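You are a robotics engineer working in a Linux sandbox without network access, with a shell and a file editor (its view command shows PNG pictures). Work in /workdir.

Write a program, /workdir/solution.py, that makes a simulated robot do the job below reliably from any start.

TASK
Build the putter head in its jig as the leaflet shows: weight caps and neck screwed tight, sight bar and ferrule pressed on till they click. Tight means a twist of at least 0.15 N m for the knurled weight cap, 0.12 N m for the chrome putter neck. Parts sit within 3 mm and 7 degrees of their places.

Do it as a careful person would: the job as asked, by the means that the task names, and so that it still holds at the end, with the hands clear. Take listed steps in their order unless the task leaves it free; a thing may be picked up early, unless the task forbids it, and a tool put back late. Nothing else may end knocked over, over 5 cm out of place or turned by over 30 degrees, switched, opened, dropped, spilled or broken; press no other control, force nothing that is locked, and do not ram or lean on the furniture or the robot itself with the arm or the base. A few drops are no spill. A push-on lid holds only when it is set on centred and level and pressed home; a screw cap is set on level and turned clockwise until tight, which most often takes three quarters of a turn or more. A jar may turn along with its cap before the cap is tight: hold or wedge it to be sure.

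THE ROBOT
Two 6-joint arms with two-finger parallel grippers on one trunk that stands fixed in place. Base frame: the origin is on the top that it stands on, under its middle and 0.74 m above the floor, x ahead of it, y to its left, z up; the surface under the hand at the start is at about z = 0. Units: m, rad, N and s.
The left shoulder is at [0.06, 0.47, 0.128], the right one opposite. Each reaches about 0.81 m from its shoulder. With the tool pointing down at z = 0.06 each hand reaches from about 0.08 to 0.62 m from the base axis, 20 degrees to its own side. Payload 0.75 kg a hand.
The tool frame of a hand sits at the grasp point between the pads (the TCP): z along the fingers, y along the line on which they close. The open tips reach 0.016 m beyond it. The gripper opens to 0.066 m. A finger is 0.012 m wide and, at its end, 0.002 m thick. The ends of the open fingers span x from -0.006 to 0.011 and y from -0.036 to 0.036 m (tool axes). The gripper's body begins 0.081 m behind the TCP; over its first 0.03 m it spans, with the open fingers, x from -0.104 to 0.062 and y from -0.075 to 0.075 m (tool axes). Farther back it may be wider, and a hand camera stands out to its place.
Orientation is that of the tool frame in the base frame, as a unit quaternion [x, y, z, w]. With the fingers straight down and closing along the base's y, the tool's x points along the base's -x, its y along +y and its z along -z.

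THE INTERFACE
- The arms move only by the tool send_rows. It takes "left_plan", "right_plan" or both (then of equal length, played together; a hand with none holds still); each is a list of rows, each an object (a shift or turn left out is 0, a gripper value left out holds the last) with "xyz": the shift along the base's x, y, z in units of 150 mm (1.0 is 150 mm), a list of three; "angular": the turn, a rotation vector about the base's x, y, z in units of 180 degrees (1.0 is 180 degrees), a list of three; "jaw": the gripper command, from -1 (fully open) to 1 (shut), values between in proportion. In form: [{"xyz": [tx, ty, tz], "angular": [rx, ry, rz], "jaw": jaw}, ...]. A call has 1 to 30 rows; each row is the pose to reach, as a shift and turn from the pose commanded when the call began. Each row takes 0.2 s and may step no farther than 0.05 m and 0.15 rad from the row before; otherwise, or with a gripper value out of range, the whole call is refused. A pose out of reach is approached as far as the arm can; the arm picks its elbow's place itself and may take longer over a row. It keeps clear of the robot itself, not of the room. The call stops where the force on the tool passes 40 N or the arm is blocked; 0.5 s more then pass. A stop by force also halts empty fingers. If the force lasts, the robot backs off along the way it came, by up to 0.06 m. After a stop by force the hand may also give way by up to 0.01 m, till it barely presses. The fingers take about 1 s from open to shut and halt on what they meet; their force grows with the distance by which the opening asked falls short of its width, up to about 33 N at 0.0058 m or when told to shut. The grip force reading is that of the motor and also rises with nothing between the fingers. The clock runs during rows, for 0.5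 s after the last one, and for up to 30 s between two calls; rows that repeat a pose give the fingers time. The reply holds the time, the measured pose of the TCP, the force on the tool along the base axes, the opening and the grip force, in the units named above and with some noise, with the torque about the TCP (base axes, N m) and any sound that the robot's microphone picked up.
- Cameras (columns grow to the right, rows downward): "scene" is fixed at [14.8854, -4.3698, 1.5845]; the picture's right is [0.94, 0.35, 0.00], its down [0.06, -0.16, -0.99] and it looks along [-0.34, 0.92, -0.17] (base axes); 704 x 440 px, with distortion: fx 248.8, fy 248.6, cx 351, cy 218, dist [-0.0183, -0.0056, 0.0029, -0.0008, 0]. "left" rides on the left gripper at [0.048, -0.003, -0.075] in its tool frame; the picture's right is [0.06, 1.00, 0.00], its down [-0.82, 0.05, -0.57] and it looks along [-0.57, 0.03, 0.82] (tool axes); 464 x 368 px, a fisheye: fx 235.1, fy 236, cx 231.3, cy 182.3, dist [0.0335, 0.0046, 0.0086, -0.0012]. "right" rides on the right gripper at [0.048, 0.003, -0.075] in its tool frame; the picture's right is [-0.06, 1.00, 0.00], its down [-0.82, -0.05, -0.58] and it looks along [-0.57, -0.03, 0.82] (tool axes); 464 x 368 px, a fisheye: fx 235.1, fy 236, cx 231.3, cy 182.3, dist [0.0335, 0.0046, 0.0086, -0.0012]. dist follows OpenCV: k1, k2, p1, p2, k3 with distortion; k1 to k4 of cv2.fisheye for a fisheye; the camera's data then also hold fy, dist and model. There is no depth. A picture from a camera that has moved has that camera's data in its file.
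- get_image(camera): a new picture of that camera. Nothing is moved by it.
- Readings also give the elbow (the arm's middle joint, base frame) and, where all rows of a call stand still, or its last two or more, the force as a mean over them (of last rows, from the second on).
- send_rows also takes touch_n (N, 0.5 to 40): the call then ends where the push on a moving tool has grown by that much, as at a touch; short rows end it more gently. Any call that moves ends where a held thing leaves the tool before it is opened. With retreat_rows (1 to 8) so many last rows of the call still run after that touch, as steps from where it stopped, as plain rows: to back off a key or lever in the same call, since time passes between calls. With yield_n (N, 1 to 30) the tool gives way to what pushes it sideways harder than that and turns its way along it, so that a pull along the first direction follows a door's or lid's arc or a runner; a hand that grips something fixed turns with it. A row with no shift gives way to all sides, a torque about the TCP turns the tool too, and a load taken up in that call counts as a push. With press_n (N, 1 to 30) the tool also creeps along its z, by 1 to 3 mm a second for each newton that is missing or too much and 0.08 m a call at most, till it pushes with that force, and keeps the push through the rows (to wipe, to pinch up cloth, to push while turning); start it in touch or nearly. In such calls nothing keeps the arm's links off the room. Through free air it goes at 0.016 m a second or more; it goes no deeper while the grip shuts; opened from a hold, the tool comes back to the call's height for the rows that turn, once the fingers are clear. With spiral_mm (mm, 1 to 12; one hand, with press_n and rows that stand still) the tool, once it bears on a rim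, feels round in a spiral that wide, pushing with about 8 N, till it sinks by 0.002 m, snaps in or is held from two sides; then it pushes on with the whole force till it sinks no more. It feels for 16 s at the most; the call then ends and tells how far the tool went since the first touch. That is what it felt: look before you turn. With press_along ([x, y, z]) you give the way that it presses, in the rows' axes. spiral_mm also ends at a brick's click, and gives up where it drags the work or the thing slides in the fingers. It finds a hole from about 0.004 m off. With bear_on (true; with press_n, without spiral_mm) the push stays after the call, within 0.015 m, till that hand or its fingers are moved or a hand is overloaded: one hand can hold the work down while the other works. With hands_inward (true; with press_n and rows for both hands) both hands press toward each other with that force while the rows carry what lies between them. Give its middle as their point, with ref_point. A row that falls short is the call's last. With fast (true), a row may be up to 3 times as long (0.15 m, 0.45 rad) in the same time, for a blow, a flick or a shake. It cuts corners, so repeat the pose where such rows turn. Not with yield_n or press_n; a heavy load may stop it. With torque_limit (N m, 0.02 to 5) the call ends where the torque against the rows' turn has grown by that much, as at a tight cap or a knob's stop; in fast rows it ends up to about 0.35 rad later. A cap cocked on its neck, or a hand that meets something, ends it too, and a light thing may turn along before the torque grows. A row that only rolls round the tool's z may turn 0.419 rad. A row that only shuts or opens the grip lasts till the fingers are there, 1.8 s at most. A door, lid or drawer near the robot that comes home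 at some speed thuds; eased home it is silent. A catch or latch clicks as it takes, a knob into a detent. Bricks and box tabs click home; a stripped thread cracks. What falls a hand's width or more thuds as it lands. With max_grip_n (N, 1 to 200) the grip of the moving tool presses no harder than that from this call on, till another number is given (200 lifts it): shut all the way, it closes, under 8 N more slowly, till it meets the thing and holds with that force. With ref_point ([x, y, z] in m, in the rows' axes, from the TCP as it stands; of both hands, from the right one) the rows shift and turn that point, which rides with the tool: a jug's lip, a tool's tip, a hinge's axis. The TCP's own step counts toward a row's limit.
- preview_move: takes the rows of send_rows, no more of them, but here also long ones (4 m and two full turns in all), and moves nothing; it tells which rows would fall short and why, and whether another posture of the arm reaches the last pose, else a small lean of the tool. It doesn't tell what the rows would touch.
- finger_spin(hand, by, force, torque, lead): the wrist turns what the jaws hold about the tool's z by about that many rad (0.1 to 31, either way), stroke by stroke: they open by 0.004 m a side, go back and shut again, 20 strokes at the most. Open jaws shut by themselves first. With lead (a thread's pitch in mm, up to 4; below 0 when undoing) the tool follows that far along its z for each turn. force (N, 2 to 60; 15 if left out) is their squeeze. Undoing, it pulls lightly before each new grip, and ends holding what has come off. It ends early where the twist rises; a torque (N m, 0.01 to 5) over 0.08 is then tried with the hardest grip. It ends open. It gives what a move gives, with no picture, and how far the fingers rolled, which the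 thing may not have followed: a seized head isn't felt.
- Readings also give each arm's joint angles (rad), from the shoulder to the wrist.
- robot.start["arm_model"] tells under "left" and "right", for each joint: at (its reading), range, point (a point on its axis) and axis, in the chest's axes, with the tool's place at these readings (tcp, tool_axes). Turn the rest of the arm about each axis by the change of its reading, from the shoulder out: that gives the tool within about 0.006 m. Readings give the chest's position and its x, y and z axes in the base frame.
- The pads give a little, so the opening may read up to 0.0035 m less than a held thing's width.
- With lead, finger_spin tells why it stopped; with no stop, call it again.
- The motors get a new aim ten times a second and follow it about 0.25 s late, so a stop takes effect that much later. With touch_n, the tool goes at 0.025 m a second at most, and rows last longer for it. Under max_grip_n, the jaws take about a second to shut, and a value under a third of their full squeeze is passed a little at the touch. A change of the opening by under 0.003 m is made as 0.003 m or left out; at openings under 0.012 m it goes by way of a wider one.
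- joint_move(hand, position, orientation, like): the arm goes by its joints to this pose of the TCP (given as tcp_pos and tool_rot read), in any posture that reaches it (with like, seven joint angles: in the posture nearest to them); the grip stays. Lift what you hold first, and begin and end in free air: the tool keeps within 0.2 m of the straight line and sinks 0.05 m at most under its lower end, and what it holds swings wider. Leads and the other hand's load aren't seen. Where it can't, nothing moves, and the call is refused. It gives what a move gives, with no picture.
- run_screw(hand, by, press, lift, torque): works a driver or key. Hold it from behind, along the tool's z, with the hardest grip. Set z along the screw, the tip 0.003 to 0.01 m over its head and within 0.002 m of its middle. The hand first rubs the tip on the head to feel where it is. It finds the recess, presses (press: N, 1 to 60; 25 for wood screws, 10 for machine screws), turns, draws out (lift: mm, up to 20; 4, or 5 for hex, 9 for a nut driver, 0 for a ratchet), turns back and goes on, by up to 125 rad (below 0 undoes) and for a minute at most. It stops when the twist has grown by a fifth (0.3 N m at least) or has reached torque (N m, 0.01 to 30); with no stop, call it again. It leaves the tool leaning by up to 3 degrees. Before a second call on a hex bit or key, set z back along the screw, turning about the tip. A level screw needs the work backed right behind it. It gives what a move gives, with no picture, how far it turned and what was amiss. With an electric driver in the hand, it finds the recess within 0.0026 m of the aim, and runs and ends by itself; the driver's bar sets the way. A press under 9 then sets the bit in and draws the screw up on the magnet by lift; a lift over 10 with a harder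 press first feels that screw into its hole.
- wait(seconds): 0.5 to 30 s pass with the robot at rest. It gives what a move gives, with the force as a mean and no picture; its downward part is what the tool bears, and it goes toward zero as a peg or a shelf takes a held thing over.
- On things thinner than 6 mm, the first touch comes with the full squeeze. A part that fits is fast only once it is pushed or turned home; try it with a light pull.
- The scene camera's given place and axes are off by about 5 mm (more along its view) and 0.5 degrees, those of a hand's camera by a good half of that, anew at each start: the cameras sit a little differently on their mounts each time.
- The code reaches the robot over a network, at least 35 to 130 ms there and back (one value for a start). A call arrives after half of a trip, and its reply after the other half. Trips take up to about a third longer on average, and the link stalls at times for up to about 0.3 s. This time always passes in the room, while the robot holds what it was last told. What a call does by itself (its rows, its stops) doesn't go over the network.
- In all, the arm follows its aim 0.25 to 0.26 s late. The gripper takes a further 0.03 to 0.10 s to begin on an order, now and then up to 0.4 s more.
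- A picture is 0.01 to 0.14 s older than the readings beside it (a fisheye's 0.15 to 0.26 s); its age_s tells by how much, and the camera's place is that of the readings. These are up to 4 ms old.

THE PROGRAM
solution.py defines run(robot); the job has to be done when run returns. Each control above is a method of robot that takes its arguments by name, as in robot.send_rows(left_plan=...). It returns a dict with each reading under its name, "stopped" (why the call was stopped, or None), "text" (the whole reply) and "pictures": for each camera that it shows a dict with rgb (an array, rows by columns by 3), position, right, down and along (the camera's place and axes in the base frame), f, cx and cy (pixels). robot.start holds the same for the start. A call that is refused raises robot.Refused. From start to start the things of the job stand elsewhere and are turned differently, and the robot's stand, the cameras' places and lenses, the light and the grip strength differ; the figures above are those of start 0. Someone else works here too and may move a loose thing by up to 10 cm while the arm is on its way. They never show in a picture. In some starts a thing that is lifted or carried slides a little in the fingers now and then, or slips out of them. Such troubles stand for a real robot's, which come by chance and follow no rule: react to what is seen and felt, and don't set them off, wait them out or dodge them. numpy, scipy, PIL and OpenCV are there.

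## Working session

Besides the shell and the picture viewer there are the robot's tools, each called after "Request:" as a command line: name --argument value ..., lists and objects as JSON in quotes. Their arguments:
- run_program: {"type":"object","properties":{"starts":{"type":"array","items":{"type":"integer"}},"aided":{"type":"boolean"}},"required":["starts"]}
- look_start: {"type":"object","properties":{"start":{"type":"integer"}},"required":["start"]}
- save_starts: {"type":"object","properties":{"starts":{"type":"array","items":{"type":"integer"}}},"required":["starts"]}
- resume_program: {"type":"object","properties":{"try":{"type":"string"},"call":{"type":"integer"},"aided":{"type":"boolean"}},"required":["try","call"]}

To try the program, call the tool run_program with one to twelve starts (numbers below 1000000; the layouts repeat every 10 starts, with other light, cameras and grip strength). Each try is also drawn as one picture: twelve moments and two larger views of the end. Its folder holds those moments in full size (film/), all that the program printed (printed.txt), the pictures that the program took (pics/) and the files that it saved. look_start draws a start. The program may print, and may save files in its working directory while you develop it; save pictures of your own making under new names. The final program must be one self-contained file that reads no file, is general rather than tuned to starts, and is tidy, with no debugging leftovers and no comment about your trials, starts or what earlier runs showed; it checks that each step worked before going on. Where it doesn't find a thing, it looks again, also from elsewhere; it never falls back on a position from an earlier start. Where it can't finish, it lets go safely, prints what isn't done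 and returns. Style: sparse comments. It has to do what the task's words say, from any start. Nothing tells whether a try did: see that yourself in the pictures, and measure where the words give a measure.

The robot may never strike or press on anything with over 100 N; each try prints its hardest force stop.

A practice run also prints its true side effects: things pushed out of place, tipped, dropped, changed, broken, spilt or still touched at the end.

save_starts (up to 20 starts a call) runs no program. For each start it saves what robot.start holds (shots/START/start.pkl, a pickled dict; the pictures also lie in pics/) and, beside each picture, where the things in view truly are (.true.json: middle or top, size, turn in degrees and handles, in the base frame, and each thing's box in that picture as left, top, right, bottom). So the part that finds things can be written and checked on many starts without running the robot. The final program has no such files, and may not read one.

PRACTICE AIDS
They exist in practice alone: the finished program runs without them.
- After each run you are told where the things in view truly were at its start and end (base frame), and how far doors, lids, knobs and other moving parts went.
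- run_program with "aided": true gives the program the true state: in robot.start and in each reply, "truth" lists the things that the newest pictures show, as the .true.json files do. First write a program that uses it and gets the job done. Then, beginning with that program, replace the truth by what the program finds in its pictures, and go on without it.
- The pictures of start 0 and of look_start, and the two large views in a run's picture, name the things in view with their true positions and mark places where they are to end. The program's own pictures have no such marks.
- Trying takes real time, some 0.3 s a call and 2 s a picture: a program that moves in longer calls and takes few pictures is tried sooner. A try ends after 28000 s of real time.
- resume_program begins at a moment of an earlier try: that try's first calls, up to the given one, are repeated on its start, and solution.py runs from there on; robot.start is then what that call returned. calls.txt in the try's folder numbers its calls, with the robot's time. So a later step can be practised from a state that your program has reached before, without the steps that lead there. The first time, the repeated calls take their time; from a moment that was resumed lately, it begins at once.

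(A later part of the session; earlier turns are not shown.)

```bash
cd /workdir && awk '/STEP 10/,/STEP 11/' runs/021_start200/notes.txt | grep -v "steer\|route\|rank\| frame \|orient\|truth" | cut -c1-150; awk '/STEP 12/,0' runs/021_start200/notes.txt | grep -v "route\|rank\| frame \|orient\|truth [ols]" | cut -c1-160 | head -90
```

```text
#0 === STEP 10 sight bar
#0 plan sight bar (0, 0) left lean 28 w 54.00 True (398.1 202.4 30.9 y-25.1 t28.0) (359.1 -114.4 62.9 y-89.5 t28.0)
#3 locate sight bar 0.48 [0.53 -22.59 0.00 | 0.00 -0.00 0.43]
#3 TROUBLE sight bar Lost("the sight bar isn't where it was")
#9 find sight bar 0.90 (0, 0) (414.9 172.7 8.0 y154.6 t0.0)
#9 plan sight bar (0, 0) left lean 35 w 54.00 True (408.5 175.8 30.6 y-25.4 t35.0) (359.0 -112.4 62.6 y-89.5 t35.0)
#11 locate sight bar 0.91 [-0.07 -0.03 -0.00 | -0.00 0.00 0.05]
#13 locate sight bar 0.89 [-0.03 -0.03 -0.00 | -0.00 0.00 -0.01]
#21 shut 52.60 [-1.4 -0.1  0.7]
#21  in hand vs plan [0.01 0.00 0.51 | 0.00 -0.06 -0.00]
#25 hold sight bar 0.79 [-0.44 0.00 -0.30 | 0.06 -3.33 -0.11] 52.60
#27 hold sight bar 0.74 [-0.08 -0.01 0.04 | 0.04 -0.58 -0.07] 52.60
#29 hold sight bar 0.66 [-0.02 -0.01 0.05 | 0.02 -0.03 -0.03] 52.60
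#30 PROBE sight bar [0.00 0.00 0.00 | 0.00 0.00 0.00] -> [0.03 -0.59 -0.61 | 0.10 0.39 -0.09] [-6.3 11.5  3.1]
#31  push 8 1.49 [ 0.3 -1.   8. ] 52.60 skid 0.80
#32 REPLY send_rows None | heard: snap
#32  push 13 -0.12 [  6.3 -10.5  13.1] 52.60 skid 2.33
#37 PROUD sight bar 0.90 [-0.33 0.28 -0.19 | -0.33 0.01 -0.34]
#37 === STEP 11 neck
#232 === STEP 12 ferrule
#232 plan ferrule (0, 0) left lean 28 w 14.00 True (469.5 213.4 30.9 y-25.1 t28.0) (401.2 -69.8 105.2 y-59.4 t28.0)
#236 locate ferrule 0.72 [0.10 0.10 -0.00 | -0.00 -0.00 0.05]
#238 locate ferrule 0.70 [0.02 -0.05 -0.00 | -0.00 0.00 0.01]
#240  steer 0 0 [0.34 0.13 0.  ] 0.50 [-0.11 -0.34  0.16]
#241 shut 12.30 [ 1.8 -0.1  4. ]
#241  in hand vs plan [-0.44 0.00 -0.55 | -0.00 -0.00 -0.00]
#245 hold ferrule 0.46 [-0.17 -0.00 -0.32 | -0.00 0.00 0.00] 12.30
#247 hold ferrule 0.44 [0.01 -0.02 0.02 | -0.00 -0.00 0.00] 12.30
#247  slid? 0.45 [0.47 -0.06 -0.66 | -0.00 -0.02 0.00]
#249 hold ferrule 0.48 [-0.01 -0.03 -0.02 | 0.00 -0.00 -0.00] 12.30
#254  steer 5 4 [ 0.69 -0.46 -0.  ] -0.55 [ 0.03 -0.58 -0.17]
#255 PROBE ferrule [0.00 0.00 0.00 | 0.00 0.00 0.00] -> [-0.55 0.51 -4.35 | 0.23 0.76 0.20] [-2.3  4.2  1.2]
#256 descended ferrule 1.71 [ 1.9 -1.6  1.8]
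#257  push 14 1.35 [ 2.4 -4.  12. ] 12.30 skid 1.77
#258  push 20 1.28 [ 5.4 -9.1 19.3] 12.30 skid 5.05
#271  steer 5 1 [-0.41  0.68  0.  ] 1.03 [-0.09 -0.03  0.07]
#272 tamp [-0.33 -0.43 1.67 | 0.19 -0.11 0.07] [ 0.2 -1.5  6.8]
#273  push 12 0.55 [ 1.8  3.1 11.4] 9.00 skid 2.46
#274  push 19 -0.58 [ 4.   5.7 18.9] 9.10 skid 5.18
#278 PROUD ferrule 0.52 [-0.15 -0.31 0.27 | 0.02 -0.01 -0.00]
#278   truth free ferrule (403.5 -73.5 82.3 y30.7 t0.0) true [399. -74.  91.] yaw -1.0 tilt 0, est-true [ 4.5  0.5 -1.2]
#278 TROUBLE ferrule Failed("the ferrule isn't home")
#280 plan ferrule (0, 0) right lean 20 w 14.00 False (402.4 -76.3 105.4 y60.7 t20.0) (377.9 -282.1 22.8 y45.0 t20.0)
#282 locate ferrule 0.63 [0.13 -0.49 0.00 | 0.00 -0.00 0.01]
#284 locate ferrule 0.65 [0.00 0.10 0.00 | -0.00 0.00 -0.07]
#287  steer 1 0 [ 0.34 -0.08 -0.  ] 0.03 [ 0.12 -0.02 -0.13]
#288 shut 12.00 [-1.7 -2.2 -0.8]
#289 locate ferrule 0.53 [0.61 -0.24 0.00 | 0.00 0.00 0.05]
#289  in hand vs plan [-1.41 -0.41 0.57 | 0.05 -0.32 0.09]
#293 hold ferrule 0.41 [-0.22 0.08 -0.61 | 0.00 0.00 -0.00] 12.00
#293  slid? 0.51 [-1.36 0.09 1.16 | 0.01 0.01 -0.00]
#293   truth down ferrule (378.5 -279.3 20.5 y135.3 t0.2) true [ 371. -282.   29.] yaw -16.0 tilt 1, est-true [ 7.5  2.7 -1. ]
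#295 set down [0.83 0.72 -1.35 | 0.35 -0.43 -0.00]
#298 plan ferrule (0, 0) right lean 20 w 14.00 True (378.7 -281.4 22.8 y45.0 t20.0) (402.1 -76.1 105.1 y60.7 t20.0)
#300 locate ferrule 0.73 [-0.88 -1.18 -0.00 | 0.00 -0.00 0.03]
#302 locate ferrule 0.67 [-0.31 -0.11 -0.00 | 0.00 -0.00 -0.06]
#306  steer 2 0 [-0.24  0.34  0.  ] -0.05 [-0.21  0.11  0.66]
#307 shut 11.80 [-0.3 -0.7  0.5]
#308 locate ferrule 0.37 [1.14 0.46 0.00 | 0.00 0.00 -0.01]
#308  in hand vs plan [0.15 0.42 0.09 | -0.17 0.26 -0.64]
#312 hold ferrule 0.39 [-0.27 -0.10 -0.73 | -0.01 -0.00 0.01] 11.80
#312  slid? 0.38 [-0.26 -0.11 -0.83 | -0.03 -0.02 0.01]
#314 hold ferrule 0.46 [-0.00 -0.07 -0.01 | -0.01 -0.01 0.00] 11.80
#316 hold ferrule 0.44 [-0.01 -0.05 -0.03 | -0.01 -0.00 0.00] 11.80
#316  slid? 0.44 [-0.01 -0.04 -0.05 | -0.02 -0.02 0.01]
#319  steer 3 0 [ 0.1  -0.29  0.  ] 0.16 [-0.24 -0.36  0.19]
#320 PROBE ferrule [0.00 0.00 0.00 | 0.00 0.00 0.00] -> [0.60 1.31 1.44 | 0.58 0.07 -0.21] [-5.6 -6.4  4.6]
#321  WIGGLE (1, 3) [0.75 3.88 1.22 | 0.79 0.13 -0.07] [-1.  -0.9  6.3]
#336  steer 13 1 [ 0.48 -0.25 -0.  ] 0.61 [ 0.43  0.11 -0.23]
#337 PROBE ferrule [0.48 0.83 0.00 | 0.00 0.00 0.00] -> [0.84 1.96 1.12 | -0.15 -0.39 0.14] [-4.9 -6.1  3.6]
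#338  WIGGLE (1, 3) [0.96 4.04 1.18 | 0.05 -0.02 0.14] [-1.2 -2.7  4.6]
#341 hold ferrule 0.41 [-0.03 -0.03 -0.07 | -0.01 0.00 0.00] 11.70
#341  slid? 0.50 [-1.69 -0.10 2.49 | -0.01 -0.02 0.00]
#345  steer 4 3 [-0.09 -0.21 -0.  ] -0.66 [ 0.56  0.42 -0.51]
#346 PROBE ferrule [-0.48 -0.83 0.00 | 0.00 0.00 0.00] -> [-0.03 0.14 0.32 | -0.39 -0.54 0.44] [-2.7 -3.7  4.1]
#347  WIGGLE (1, 3) [0.09 -1.74 -3.85 | -0.99 -0.11 0.36] [-2.1 -2.5  1.4]
#348 descended ferrule 2.05 [0.7 0.8 9.3]
#349  push 14 2.16 [ 0.7  2.2 10.5] 11.70 skid 1.46
#350  push 20 1.73 [ 2.5  4.1 15.7] 11.70 skid 2.19
#351  push 26 -0.34 [ 4.9  6.8 18.7] 11.60 skid 4.26
#357  steer 0 0 [ 0.35 -0.02  0.  ] 0.33 [-0.03  0.14  0.1 ]
#358 tamp [-0.26 0.25 1.38 | 0.19 -0.06 -0.14] [-2.  -1.2  6.1]
#359  push 12 0.59 [-0.7 -0.9  9.7] 9.50 skid 2.16
#360  push 19 -0.63 [ 1.4  1.8 15.4] 9.60 skid 5.05
#364 PROUD ferrule 0.57 [0.05 -0.16 0.77 | 0.02 0.01 -0.00]
#364   truth free ferrule (403.2 -73.6 82.3 y150.8 t0.0) true [399. -75.  91.] yaw -14.0 tilt 0, est-true [ 4.2  1.4 -1.2]
#364 TROUBLE ferrule Failed("the ferrule isn't home")
#366 plan ferrule (0, 0) right lean 20 w 14.00 False (401.9 -76.1 105.9 y60.8 t20.0) (377.9 -282.1 22.8 y45.0 t20.0)
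#368 locate ferrule 0.57 [-0.21 -0.06 -0.00 | 0.00 -0.00 -0.01]
#370 locate ferrule 0.66 [0.48 -0.17 0.00 | -0.00 0.00 -0.07]
#374  steer 2 0 [-0.36 -0.19 -0.  ] -0.18 [-0.09  0.06 -0.04]
#375 shut 11.80 [3.3 5.5 1.9]
#376 locate ferrule 0.59 [-0.31 -0.13 -0.00 | -0.00 -0.00 -0.00]
#376  in hand vs plan [0.46 -0.27 -0.44 | 0.04 0.09 0.01]
#380 hold ferrule 0.40 [-0.06 0.01 -0.15 | 0.00 0.00 -0.00] 11.70
#380  slid? 0.57 [-1.58 0.08 2.28 | 0.00 0.00 -0.00]
#380   truth down ferrule (380.0 -277.8 18.6 y135.2 t0.2) true [ 372. -281.   28.] yaw -26.0 tilt 0, est-true [ 8.1  3.2 -1.9]
#382 set down [0.59 1.10 -2.24 | 0.37 -0.42 0.18]
#385 plan ferrule (0, 0) right lean 20 w 14.00 True (378.5 -281.0 22.8 y45.0 t20.0) (401.7 -76.2 105.1 y60.8 t20.0)
#387 locate ferrule 0.70 [-1.17 -1.60 -0.00 | 0.00 -0.00 -0.05]
#389 locate ferrule 0.65 [-0.42 0.02 -0.00 | 0.00 -0.00 -0.03]
#391  steer 0 0 [0.47 0.28 0.  ] 0.56 [-0.08 -0.11  0.35]
#392 shut 11.70 [ 0.4 -1.6  4.7]
#393 locate ferrule 0.41 [0.79 0.20 -0.00 | 0.00 -0.00 -0.05]
#393  in hand vs plan [-0.74 0.49 0.40 | -0.18 -0.06 0.00]
#397 hold ferrule 0.34 [-0.01 -0.10 -0.04 | -0.01 -0.00 0.00] 11.70
#397  slid? 0.45 [-1.45 -0.17 2.09 | -0.01 0.01 0.00]
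#399 hold ferrule 0.35 [-0.01 -0.11 -0.02 | -0.01 -0.00 0.00] 11.70
#399  slid? 0.42 [-1.46 -0.12 2.08 | -0.01 0.01 0.00]
```

```bash
cd /workdir && ls && wc -l src/*.py && grep -n "skid" src/*.py
```

```text
pics
runs
shots
solution.py
src
start0
tools
view
   253 src/a_geom.py
   105 src/b_models.py
   264 src/c_see.py
   191 src/d_find.py
   352 src/e_arm.py
   509 src/f_cell.py
   409 src/g_job.py
  2083 total
src/g_job.py:284:        """Bears down with growing force till it is done, or the fingers slide past the part or skid off it."""
src/g_job.py:287:            skid = norm((apply(arm.tool.T, point) - start)[:2])
src/g_job.py:288:            if done() or height() < -2 * MM or skid > 2.5 * MM or not arm.push(point, force):
src/g_job.py:290:            note(" push", force, height() / MM, arm.force, arm.width / MM, "skid", norm((apply(arm.tool.T, point) - start)[:2]) / MM)  # dev
```

```bash
cd /workdir && cat src/g_job.py
```

```text
# ---------------------------------------------------------------- the job

class Seat:
    """Where a part belongs (mm): it enters `entry` above its place, within `play`, and is let go `short` of it."""

    def __init__(self, part, base, place, entry, play, short=0, lead=(0, 0, 0), second=None, twist=None, clicks=False):
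        self.part, self.base, self.T = part, base, at_mm(*place)
        self.entry, self.play, self.short, self.lead = entry * MM, play * MM, short * MM, np.array(lead) * MM
        self.second, self.twist, self.clicks = second and second * MM, twist, clicks
        self.filled, self.loose, self.easy, self.slipped = False, False, [0.11] * 3, 0

    def world(self):
        return self.base.world() @ self.T

    def height(self):
        """How far the part is above its place."""
        return (apply(self.part.world(), self.lead) - apply(self.world(), self.lead))[2]

    def astray(self):
        return norm((apply(self.part.world(), self.lead) - apply(self.world(), self.lead))[:2])

    def here(self, turn=0.0):
        """The seat's pose, slid to where the part has entered and turned about that point."""
        R, at = rot(UP * turn) @ self.world()[:3, :3], apply(self.part.world(), self.lead)
        return pose(np.r_[at[:2], self.world()[2, 3]] - R @ self.lead, R)


def leaflet_steps(kit):
    frame, deck = kit.frame, BAR_TOP + PLATE_THICK
    steps = [Seat(frame, kit.jig, (0, 5, JIG_TOP), 9, 1.4),
             Seat(kit.damper, frame, (0, POCKET_Y, 6), 14, 1.0, short=7),
             Seat(kit.insert, frame, (0, SLOT_Y, 3), 17, 0.6, short=4)]
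    for pair, z, twist in ((kit.brass, WING_TOP, None), (kit.red, WING_TOP + 8, None), (kit.caps, WING_TOP + 16, 0.15)):
        steps += [Seat(part, frame, (s * STUD_X, STUD_Y, z), STUD_TOP - z, 1.1, twist=twist) for part, s in zip(pair, (1, -1))]
    return steps + [
        Seat(kit.plate, frame, (0, PIN_Y, BAR_TOP), NECK_STUD_TOP - BAR_TOP, 1.0, lead=(PIN_X, 0, 0), second=PIN_TOP - BAR_TOP),
        Seat(kit.bar, frame, (0, PIN_Y + 45, deck), 2.4, 0.6, clicks=True),
        Seat(kit.neck, frame, (PIN_X, PIN_Y, deck), NECK_STUD_TOP - deck, 1.1, twist=0.12),
        Seat(kit.ferrule, frame, (PIN_X, PIN_Y, deck + NECK_SHOULDER), NECK_TOP - NECK_SHOULDER, 0.8, clicks=True)]


HOPS = [(0, 0)] + [(r * np.cos(a * DEG), r * np.sin(a * DEG)) for r, angles in (
    (1.2, (0, 180, 60, 240, 120, 300)), (2.4, (0, 180)), (2.1, (30, 210, 330, 150, 90, 270))) for a in angles]


class Job(Cell):
    def install(self, seat):
        """Gets one part fast in its seat, going on from wherever it lies when something goes wrong."""
        troubles = []
        for _ in range(20):
            try:
                if not seat.filled:
                    self.bring(seat)
                if seat.filled:
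                    return self.finish(seat)
            except (Failed, self.robot.Refused) as e:
                troubles.append(str(e))
                note("TROUBLE", seat.part.name, repr(e))  # dev
                self.recover(seat, isinstance(e, Lost))
                if troubles.count(str(e)) > (8 if isinstance(e, Lost) else 2):
                    raise
        raise Failed(f"the {seat.part.name} doesn't get into its place")

    def bring(self, seat):
        """Carries the part into its seat, or to a place on the table from which that can be done."""
        part = seat.part
        if part in self.missing:
            self.find(part, [raised(seat.world(), h) for h in (0, seat.entry / 2)])
            if seat.astray() < 2.5 * MM and seat.height() < seat.entry - MM and tilt_of(part.world()) < 7 * DEG:
                part.attach(seat.base)
                seat.T = min((T for T, _ in likenesses(part.name, seat.T)), key=lambda T: norm(gap(T, part.T)[3:]))
                seat.filled, seat.loose = True, bool(seat.twist or seat.clicks)
                return
        arm, hold, start, end, direct = self.next_carry(part, raised(seat.world(), seat.short))
        if direct:
            seat.T = inv(seat.base.world()) @ raised(end, -seat.short)
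        self.grip(arm, part, hold, start)
        arm.held = part
        arm.rise(0.012, step=0.004)
        arm.rise(0.015)
        if not direct:
            fallen = posture(part) != UPRIGHT
            self.set_down(arm, end)
            if fallen and posture(part) == UPRIGHT:
                self.missing.add(part)
            return
        self.enter(arm, seat)
        seat.filled, seat.loose = True, bool(seat.twist or seat.clicks and not arm.clicked)
        if seat.twist and not hold.lean:
            self.screw(arm, seat)
        else:
            self.release(arm, seat)

    def finish(self, seat):
        """Fastens a part that is in its seat, and makes sure that it is home."""
        part = seat.part
        if seat.loose and seat.twist:
            starts = likenesses(part.name, part.world())
            _, *plan = self.carry_plan(part, holds(part.name, [0]), starts, starts)
            if not plan:
                raise Failed(f"no arm reaches the {part.name} from above")
            self.grip(plan[0], part, plan[1], plan[2])
            self.screw(plan[0], seat)
        if seat.loose:
            self.tamp(seat)
        proud = self.proud(seat)
        if seat.short and proud > 1.2 * MM:
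            proud = min(self.tamp(seat), self.proud(seat))
        if seat.loose or proud > 3 * MM and part.name not in ROUND and not seat.clicks:
            seat.filled = False
            if part is self.kit.ferrule and part in self.strays:  # it looks the same upside down, but then doesn't click
                part.T = part.T @ pose(UP * FERRULE_TOP * MM, DOWN)
            raise Failed(f"the {part.name} isn't home")
        part.T = seat.T

    def recover(self, seat, lost):
        """Empties the hand and takes it up from the work."""
        arm, lost = self.busy(), lost and not (seat.filled and seat.twist)
        try:
            if arm.held and not lost and not seat.filled:
                arm.rise(0.03)
                self.put_aside(arm)
                self.missing.add(seat.part)
        except (Failed, self.robot.Refused):
            lost = True
        if seat.filled and not lost:
            seat.part.parent, seat.part.T = seat.base, seat.T
        elif lost:
            seat.filled = False
            self.mirages += [(seat.part.middle(), posture(seat.part))] * (seat.part in self.unconfirmed)
            seat.part.attach(None)
            self.missing.add(seat.part)
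        try:
            arm.let_go()
            arm.rise(max(0.005, 0.125 - arm.tool.T[2, 3]))
        except (Failed, self.robot.Refused):
            arm.resync()

    # ------------------------------------------------------------ taking and setting down

    def grip(self, arm, part, hold, start):
        part.place(start)
        self.travel(arm, raised(start @ hold.T, HOVER), WIDEST)
        for height, reach in ((0.02, 24), (0, 10)):
            if not self.locate(arm, part, reach):
                raise Lost(f"the {part.name} isn't where it was")
            goal = part.world() @ hold.T
            self.tried += [goal] * (height == 0)
            if self.effort(arm, goal, hold.width, part, 2 * MM) == np.inf:
                raise Failed(f"the {part.name} can't be taken this way")
            if height:
                arm.line(raised(goal, height))
        openings = np.minimum(hold.width + np.array([12, 8, 5]) * MM, WIDEST)
        arm.open(max(openings, key=lambda w: min(arm.room(arm.angles(goal), w, self.nearby(goal, part))[0], 1.5 * MM)))
        arm.line(goal, 0.008)
        if not arm.steer(goal, TIPS, 0.6 * MM):
            raise Lost(f"the fingers don't get round the {part.name}")
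        self.shut(arm, part, hold.width)
        if hold.lean < STEEP:
            self.locate(arm, part, 2)
        part.attach(arm.tool)
        if hold.lean >= STEEP:
            part.T = nudged(part.T, gap(inv(hold.T), part.T) * [0, 1, 0, 1, 0, 1])
        self.tried.pop()
        self.unconfirmed.discard(part)
        note(" in hand vs plan", show6(gap(part.T, inv(hold.T))))  # dev

    def shut(self, arm, part, width):
        arm.open(0)
        note("shut", arm.width / MM, arm.force)  # dev
        if not -3.8 * MM < arm.width - width < 2.8 * MM or arm.width < 1.5 * MM:
            raise Lost(f"the fingers missed the {part.name}")

    def set_down(self, arm, end):
        part = arm.held
        self.travel(arm, raised(end, 0.02) @ inv(part.T))
        self.check_hold(arm, arm.look())
        snap(arm, "down " + part.name)  # dev
        arm.line(raised(end, 0.005) @ inv(part.T))
        arm.line(raised(end, -0.005) @ inv(part.T), 0.003, touching=True)
        note("set down", show6(gap(part.world(), end)))  # dev
        there = pose(np.r_[part.world()[:2, 3], end[2, 3]], end[:3, :3])
        arm.let_go()
        part.parent, part.T = None, there
        arm.rise(0.028, step=0.007)
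        if part in self.landmarks:
            self.bearings.forget(part, 4, 2)

    def put_aside(self, arm):
        part = arm.held
        rest = resting(part, posture(part))
        ends = [flat(*P, yaw_of(part.world() @ inv(rest))) @ rest for P in self.free_spots(part, [arm], 6)]
        self.set_down(arm, min(ends, key=lambda T: self.effort(arm, raised(T, 2 * MM) @ inv(part.T), arm.width, part)))

    def release(self, arm, seat):
        """Leaves the part in its seat."""
        proud = seat.height() if seat.loose else 0.0
        arm.let_go()
        seat.part.parent, seat.part.T = seat.base, raised(seat.T, max(proud, 0.0))
        arm.rise(0.028, step=0.007)

    # ------------------------------------------------------------ seating

    def check_work(self, arm):
        """Looks at the jig, at the frame in it, and at the part in the fingers."""
        view, frame = arm.look(), self.kit.frame
        if not self.orient(arm, view, self.kit.jig):
            raise Failed("the jig isn't seen")
        if frame.parent is self.kit.jig:
            match = fit(view, self.scene(arm), self.family(frame), frame, sigma(0.2, 0.2, rz=0.2), reaches=(2, 2))
            frame.T = match.T if match.share > 0.4 else frame.T
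            note(" frame", match.share, show(frame.T))  # dev
        if arm.held:
            self.check_hold(arm, view)
            snap(arm, "over " + arm.held.name)  # dev
        return view

    def probe(self, arm, seat, place, entry, span, depth, wiggles=()):
        """Aims the held part at a place and lets it down; tells whether it sank by `depth` below `entry`."""
        part = arm.held
        goal, point = raised(place, entry) @ inv(part.T), apply(part.T, seat.lead)
        arm.steer(goal, point, max(0.3 * MM, seat.play / 3), 0.003, span)
        arm.follow([arm.dipped(point, apply(goal, point)[2] - d * MM) for d in (-1, 2, 5)], touching=True)
        note("PROBE", part.name, show6(gap(place, seat.world())), "->", show6(gap(part.world(), raised(seat.world(), entry))), arm.force)  # dev
        for radii in wiggles:
            if entry - seat.height() > depth or seat.astray() > 3 * MM:
                break
            arm.wiggle(point, *radii)
            note(" WIGGLE", radii, show6(gap(part.world(), raised(seat.world(), entry))), arm.force)  # dev
        return entry - seat.height() > depth and seat.astray() < 4 * MM

    def enter(self, arm, seat):
        """Brings the held part over its seat, and feels about till it goes in."""
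        part, bar = arm.held, arm.held is self.kit.bar
        self.travel(arm, raised(seat.world(), seat.entry + 0.02) @ inv(part.T))
        for height in (0.009, 0.003):
            self.check_work(arm)
            arm.line(raised(seat.world(), seat.entry + height) @ inv(part.T))
        across = yaw_of(arm.tool.T @ pose(R=DOWN)) + np.pi / 2 * (bar or part is self.kit.insert)
        span = 0 if part.name in ROUND else 0.06 if seat.second else 0.03
        depth = -2 * MM if bar else 1.8 * MM if seat.twist else 2.2 * MM
        arm.clicked, taken = False, part.T
        for k, hop in enumerate(HOPS):
            if k % 2 == 0:
                self.check_work(arm)
            if norm(gap(part.T, taken)[3:]) > 10 * DEG:
                raise Failed(f"the {part.name} has turned in the fingers")
            place = nudged(seat.world(), np.r_[rot(UP * across) @ [*hop, 0] * seat.play, 0, 0, 0])
            sunk = self.probe(arm, seat, place, seat.entry, span, depth, ((1, 3), (3, 4.5)))
            if (sunk and self.descend(arm, seat)) or (seat.clicks and arm.clicked):
                return
            arm.ease()
            arm.rise(seat.entry + 0.0035 - seat.height(), step=0.004)
        raise Failed(f"the {part.name} doesn't go into its place")

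    def descend(self, arm, seat):
        """Takes a part that has entered down to its place; tells whether it may be let go."""
        part = arm.held
        if part is self.kit.bar:
            return self.press(arm, part.T[:3, 3], lambda: arm.clicked, (8, 13, 19, 26), seat.height)
        if seat.second:
            for turn in (0, 0.7, -0.7, 1.4, -1.4, None):
                if turn is None:
                    return False
                place = seat.here(turn * DEG)
                arm.line(raised(place, seat.second + 0.003) @ inv(part.T), 0.004, touching=True)
                if self.probe(arm, seat, place, seat.second, 0.09, 2.2 * MM):
                    break
        turn = wrap(yaw_of(part.world()) - yaw_of(seat.world()))
        arm.line(raised(seat.here(turn), seat.short - 0.002) @ inv(part.T), 0.004, touching=True)
        note("descended", part.name, seat.height() / MM, arm.force)  # dev
        if seat.twist:
            return seat.height() < seat.entry - 1.8 * MM
        if seat.clicks:
            self.press(arm, part.T[:3, 3], lambda: arm.clicked, (14, 20, 26), seat.height)
            return seat.height() < 6 * MM
        enough = seat.short + (2 * MM if seat.short else 1.2 * MM)
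        self.press(arm, part.T[:3, 3], lambda: seat.height() < enough, (9, 14, 20) if seat.short else (8, 13), seat.height)
        return seat.height() < enough + 1.2 * MM

    def press(self, arm, point, done, forces, height):
        """Bears down with growing force till it is done, or the fingers slide past the part or skid off it."""
        start = apply(arm.tool.T, point)
        for force in forces:
            skid = norm((apply(arm.tool.T, point) - start)[:2])
            if done() or height() < -2 * MM or skid > 2.5 * MM or not arm.push(point, force):
                break
            note(" push", force, height() / MM, arm.force, arm.width / MM, "skid", norm((apply(arm.tool.T, point) - start)[:2]) / MM)  # dev
        return done()

    def screw(self, arm, seat):
        """Turns the gripped part clockwise in strokes of the wrist, till it bears more than the twist that it needs."""
        part, width = seat.part, GRIPS[seat.part.name][0][2] * MM
        way = -np.sign(arm.jacobian(arm.q)[1][5, 5])
        first, last = self.roll_range(arm, part, width + 10 * MM)[::int(way)]
        arm.held, part.parent, part.T = None, seat.base, seat.T
        for _ in range(20):
            self.stroke(arm, seat, way, last)
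            if not seat.loose:
                return self.release(arm, seat)
            arm.let_go(10 * MM)
            arm.steer(raised(arm.tool.T, seat.world()[2, 3] + 8 * MM - apply(arm.tool.T, TIPS)[2]), TIPS, 2 * MM)
            arm.follow([arm.q - ROLL * way * (way * (arm.q[5] - first) // (60 * DEG) * 60 * DEG)])
            note(" rolled back", (apply(arm.tool.T, TIPS) - seat.world()[:3, 3]) / MM, arm.force, arm.torque)  # dev
            upright = rot(UP * yaw_of(arm.tool.T @ pose(R=DOWN))) @ DOWN
            arm.steer(pose(seat.world()[:3, 3] + UP * 4 * MM - upright @ SCREW_TIPS, upright), TIPS, 0.8 * MM)
            self.shut(arm, part, width)
        raise Failed(f"the {part.name} doesn't get tight")

    def stroke(self, arm, seat, way, last):
        """Turns as far as one grip allows. The twist is what the torque reads above its level in easy turning."""
        arm.push(TIPS, 5)
        wanted, twist, strained, width = seat.twist + max(0.0, 0.06 - 0.02 * seat.slipped), 0.0, [], arm.width
        while way * (last - arm.q[5]) > 0.1:
            before = arm.tool.T[:2, 3]
            reading = arm.twist(way * min(0.1 if strained else 0.3, way * (last - arm.q[5])))
            twist = reading - np.median(seat.easy)
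            note(" twist", arm.q[5], twist, arm.torque, "h", (arm.tool.T[2, 3] - TIP - seat.world()[2, 3]) / MM, norm((arm.tool.T - seat.world())[:2, 3]) / MM, arm.force, arm.width / MM)  # dev
            if twist > wanted and np.mean([reading, arm.twist(0), arm.twist(0)]) - np.median(seat.easy) > wanted:
                note("TIGHT", twist, np.median(seat.easy), len(seat.easy), arm.torque, seat.slipped)  # dev
                seat.loose = False
                return
            if twist < 0.1 and not strained:
                seat.easy.append(reading)
            else:
                strained.append(arm.tool.T[:2, 3])
            if len(strained) > 12 or norm(arm.tool.T[:2, 3] - (strained + [before])[0]) > 2 * MM or arm.width < width - 2 * MM:
                seat.slipped += bool(strained)
                note("SLIP", len(strained))  # dev
                return
            strained = strained if twist > 0.06 else []

    def roll_range(self, arm, part, width):
        """The wrist angles between which the hand can roll here without meeting anything."""
        things, ends = self.nearby(arm.tool.T, part), []
        for step in (-0.15, 0.15):
            q = arm.q.copy()
            while abs(q[5] + step) < 2.8 and arm.room(q + ROLL * step, width, things)[1] > min(8 * MM, arm.room(q, width, things)[1] - 1e-5):
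                q[5] += step
            ends.append(q[5])
        note("roll range", ends, arm.q[5])  # dev
        return ends

    def proud(self, seat):
        """How far a part that was let go stands above its place; where it isn't seen, it looks from elsewhere."""
        arm, part = self.busy(), seat.part
        part.T = seat.T
        arm.open()
        for turn in (0, 90, -90):
            if turn:
                arm, T = self.vantage(part.middle(), yaw_of(arm.tool.T @ pose(R=DOWN)) + turn * DEG)
                self.travel(arm, T, WIDEST)
            nudges = grid(z=(12, 1)) + np.eye(6)[2] * 10 * MM
            match = best_fit(self.check_work(arm), self.scene(arm), [part], part, sigma(0.6, 0.6, 3, 0.3, 0.3, 0.3), nudges, loyalty=0.12)
            note("PROUD", part.name, match.share, show6(gap(match.T, seat.T)))  # dev
            snap(arm, "free " + part.name)  # dev
            if match.share > 0.35:
                part.T = match.T
                return seat.height()
        if (seat.twist or seat.clicks) and not seat.loose:
            return 0.0
        raise Lost(f"the {part.name} isn't seen in its place")

    def tamp(self, seat):
        """Pushes a part home with the fingertips; tells how far above its place it then stands."""
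        part, poses = seat.part, likenesses(seat.part.name, seat.part.world())
        top, width = part.corners[:, 2].max() / MM, 9 * (part is self.kit.ferrule)
        _, *plan = self.carry_plan(part, holds(part.name, LEANS, [((0, 0, top + 1), 0, width)]), poses, poses)
        if not plan:
            raise Failed(f"no arm reaches the {part.name}")
        arm, hold, start, _ = plan
        part.place(start)
        self.travel(arm, raised(start @ hold.T, 0.015), hold.width)
        self.check_work(arm)
        goal = raised(part.world() @ hold.T, 0.002)
        arm.line(goal)
        arm.steer(goal, TIPS, 0.6 * MM)
        home = raised(goal, -0.003 - seat.height())
        arm.clicked = False
        arm.line(raised(home, -0.002), 0.003, touching=True)

        def height():
            return arm.tool.T[2, 3] - home[2, 3]
        note("tamp", show6(gap(arm.tool.T, home)), arm.force)  # dev
        self.press(arm, TIPS, lambda: arm.clicked if seat.clicks else height() < 0.7 * MM, (12, 19, 26, 33), height)
        seat.loose, left = seat.clicks and not arm.clicked, height()
        arm.ease()
        arm.rise(0.03)
        return left


def run(robot):
    job = Job(robot)
    steps = leaflet_steps(job.kit)
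    try:
        job.survey()
        while steps:
            job.install(steps[0])
            steps.pop(0)
    except (Failed, robot.Refused) as e:
        print(f"Not finished: {e}. Not fitted: {', '.join(seat.part.name for seat in steps)}.")
    try:
        for arm in job.arms:
            if not arm.parked:
                job.park(arm)
    except (Failed, robot.Refused) as e:
        print(f"The arms aren't parked: {e}.")
```

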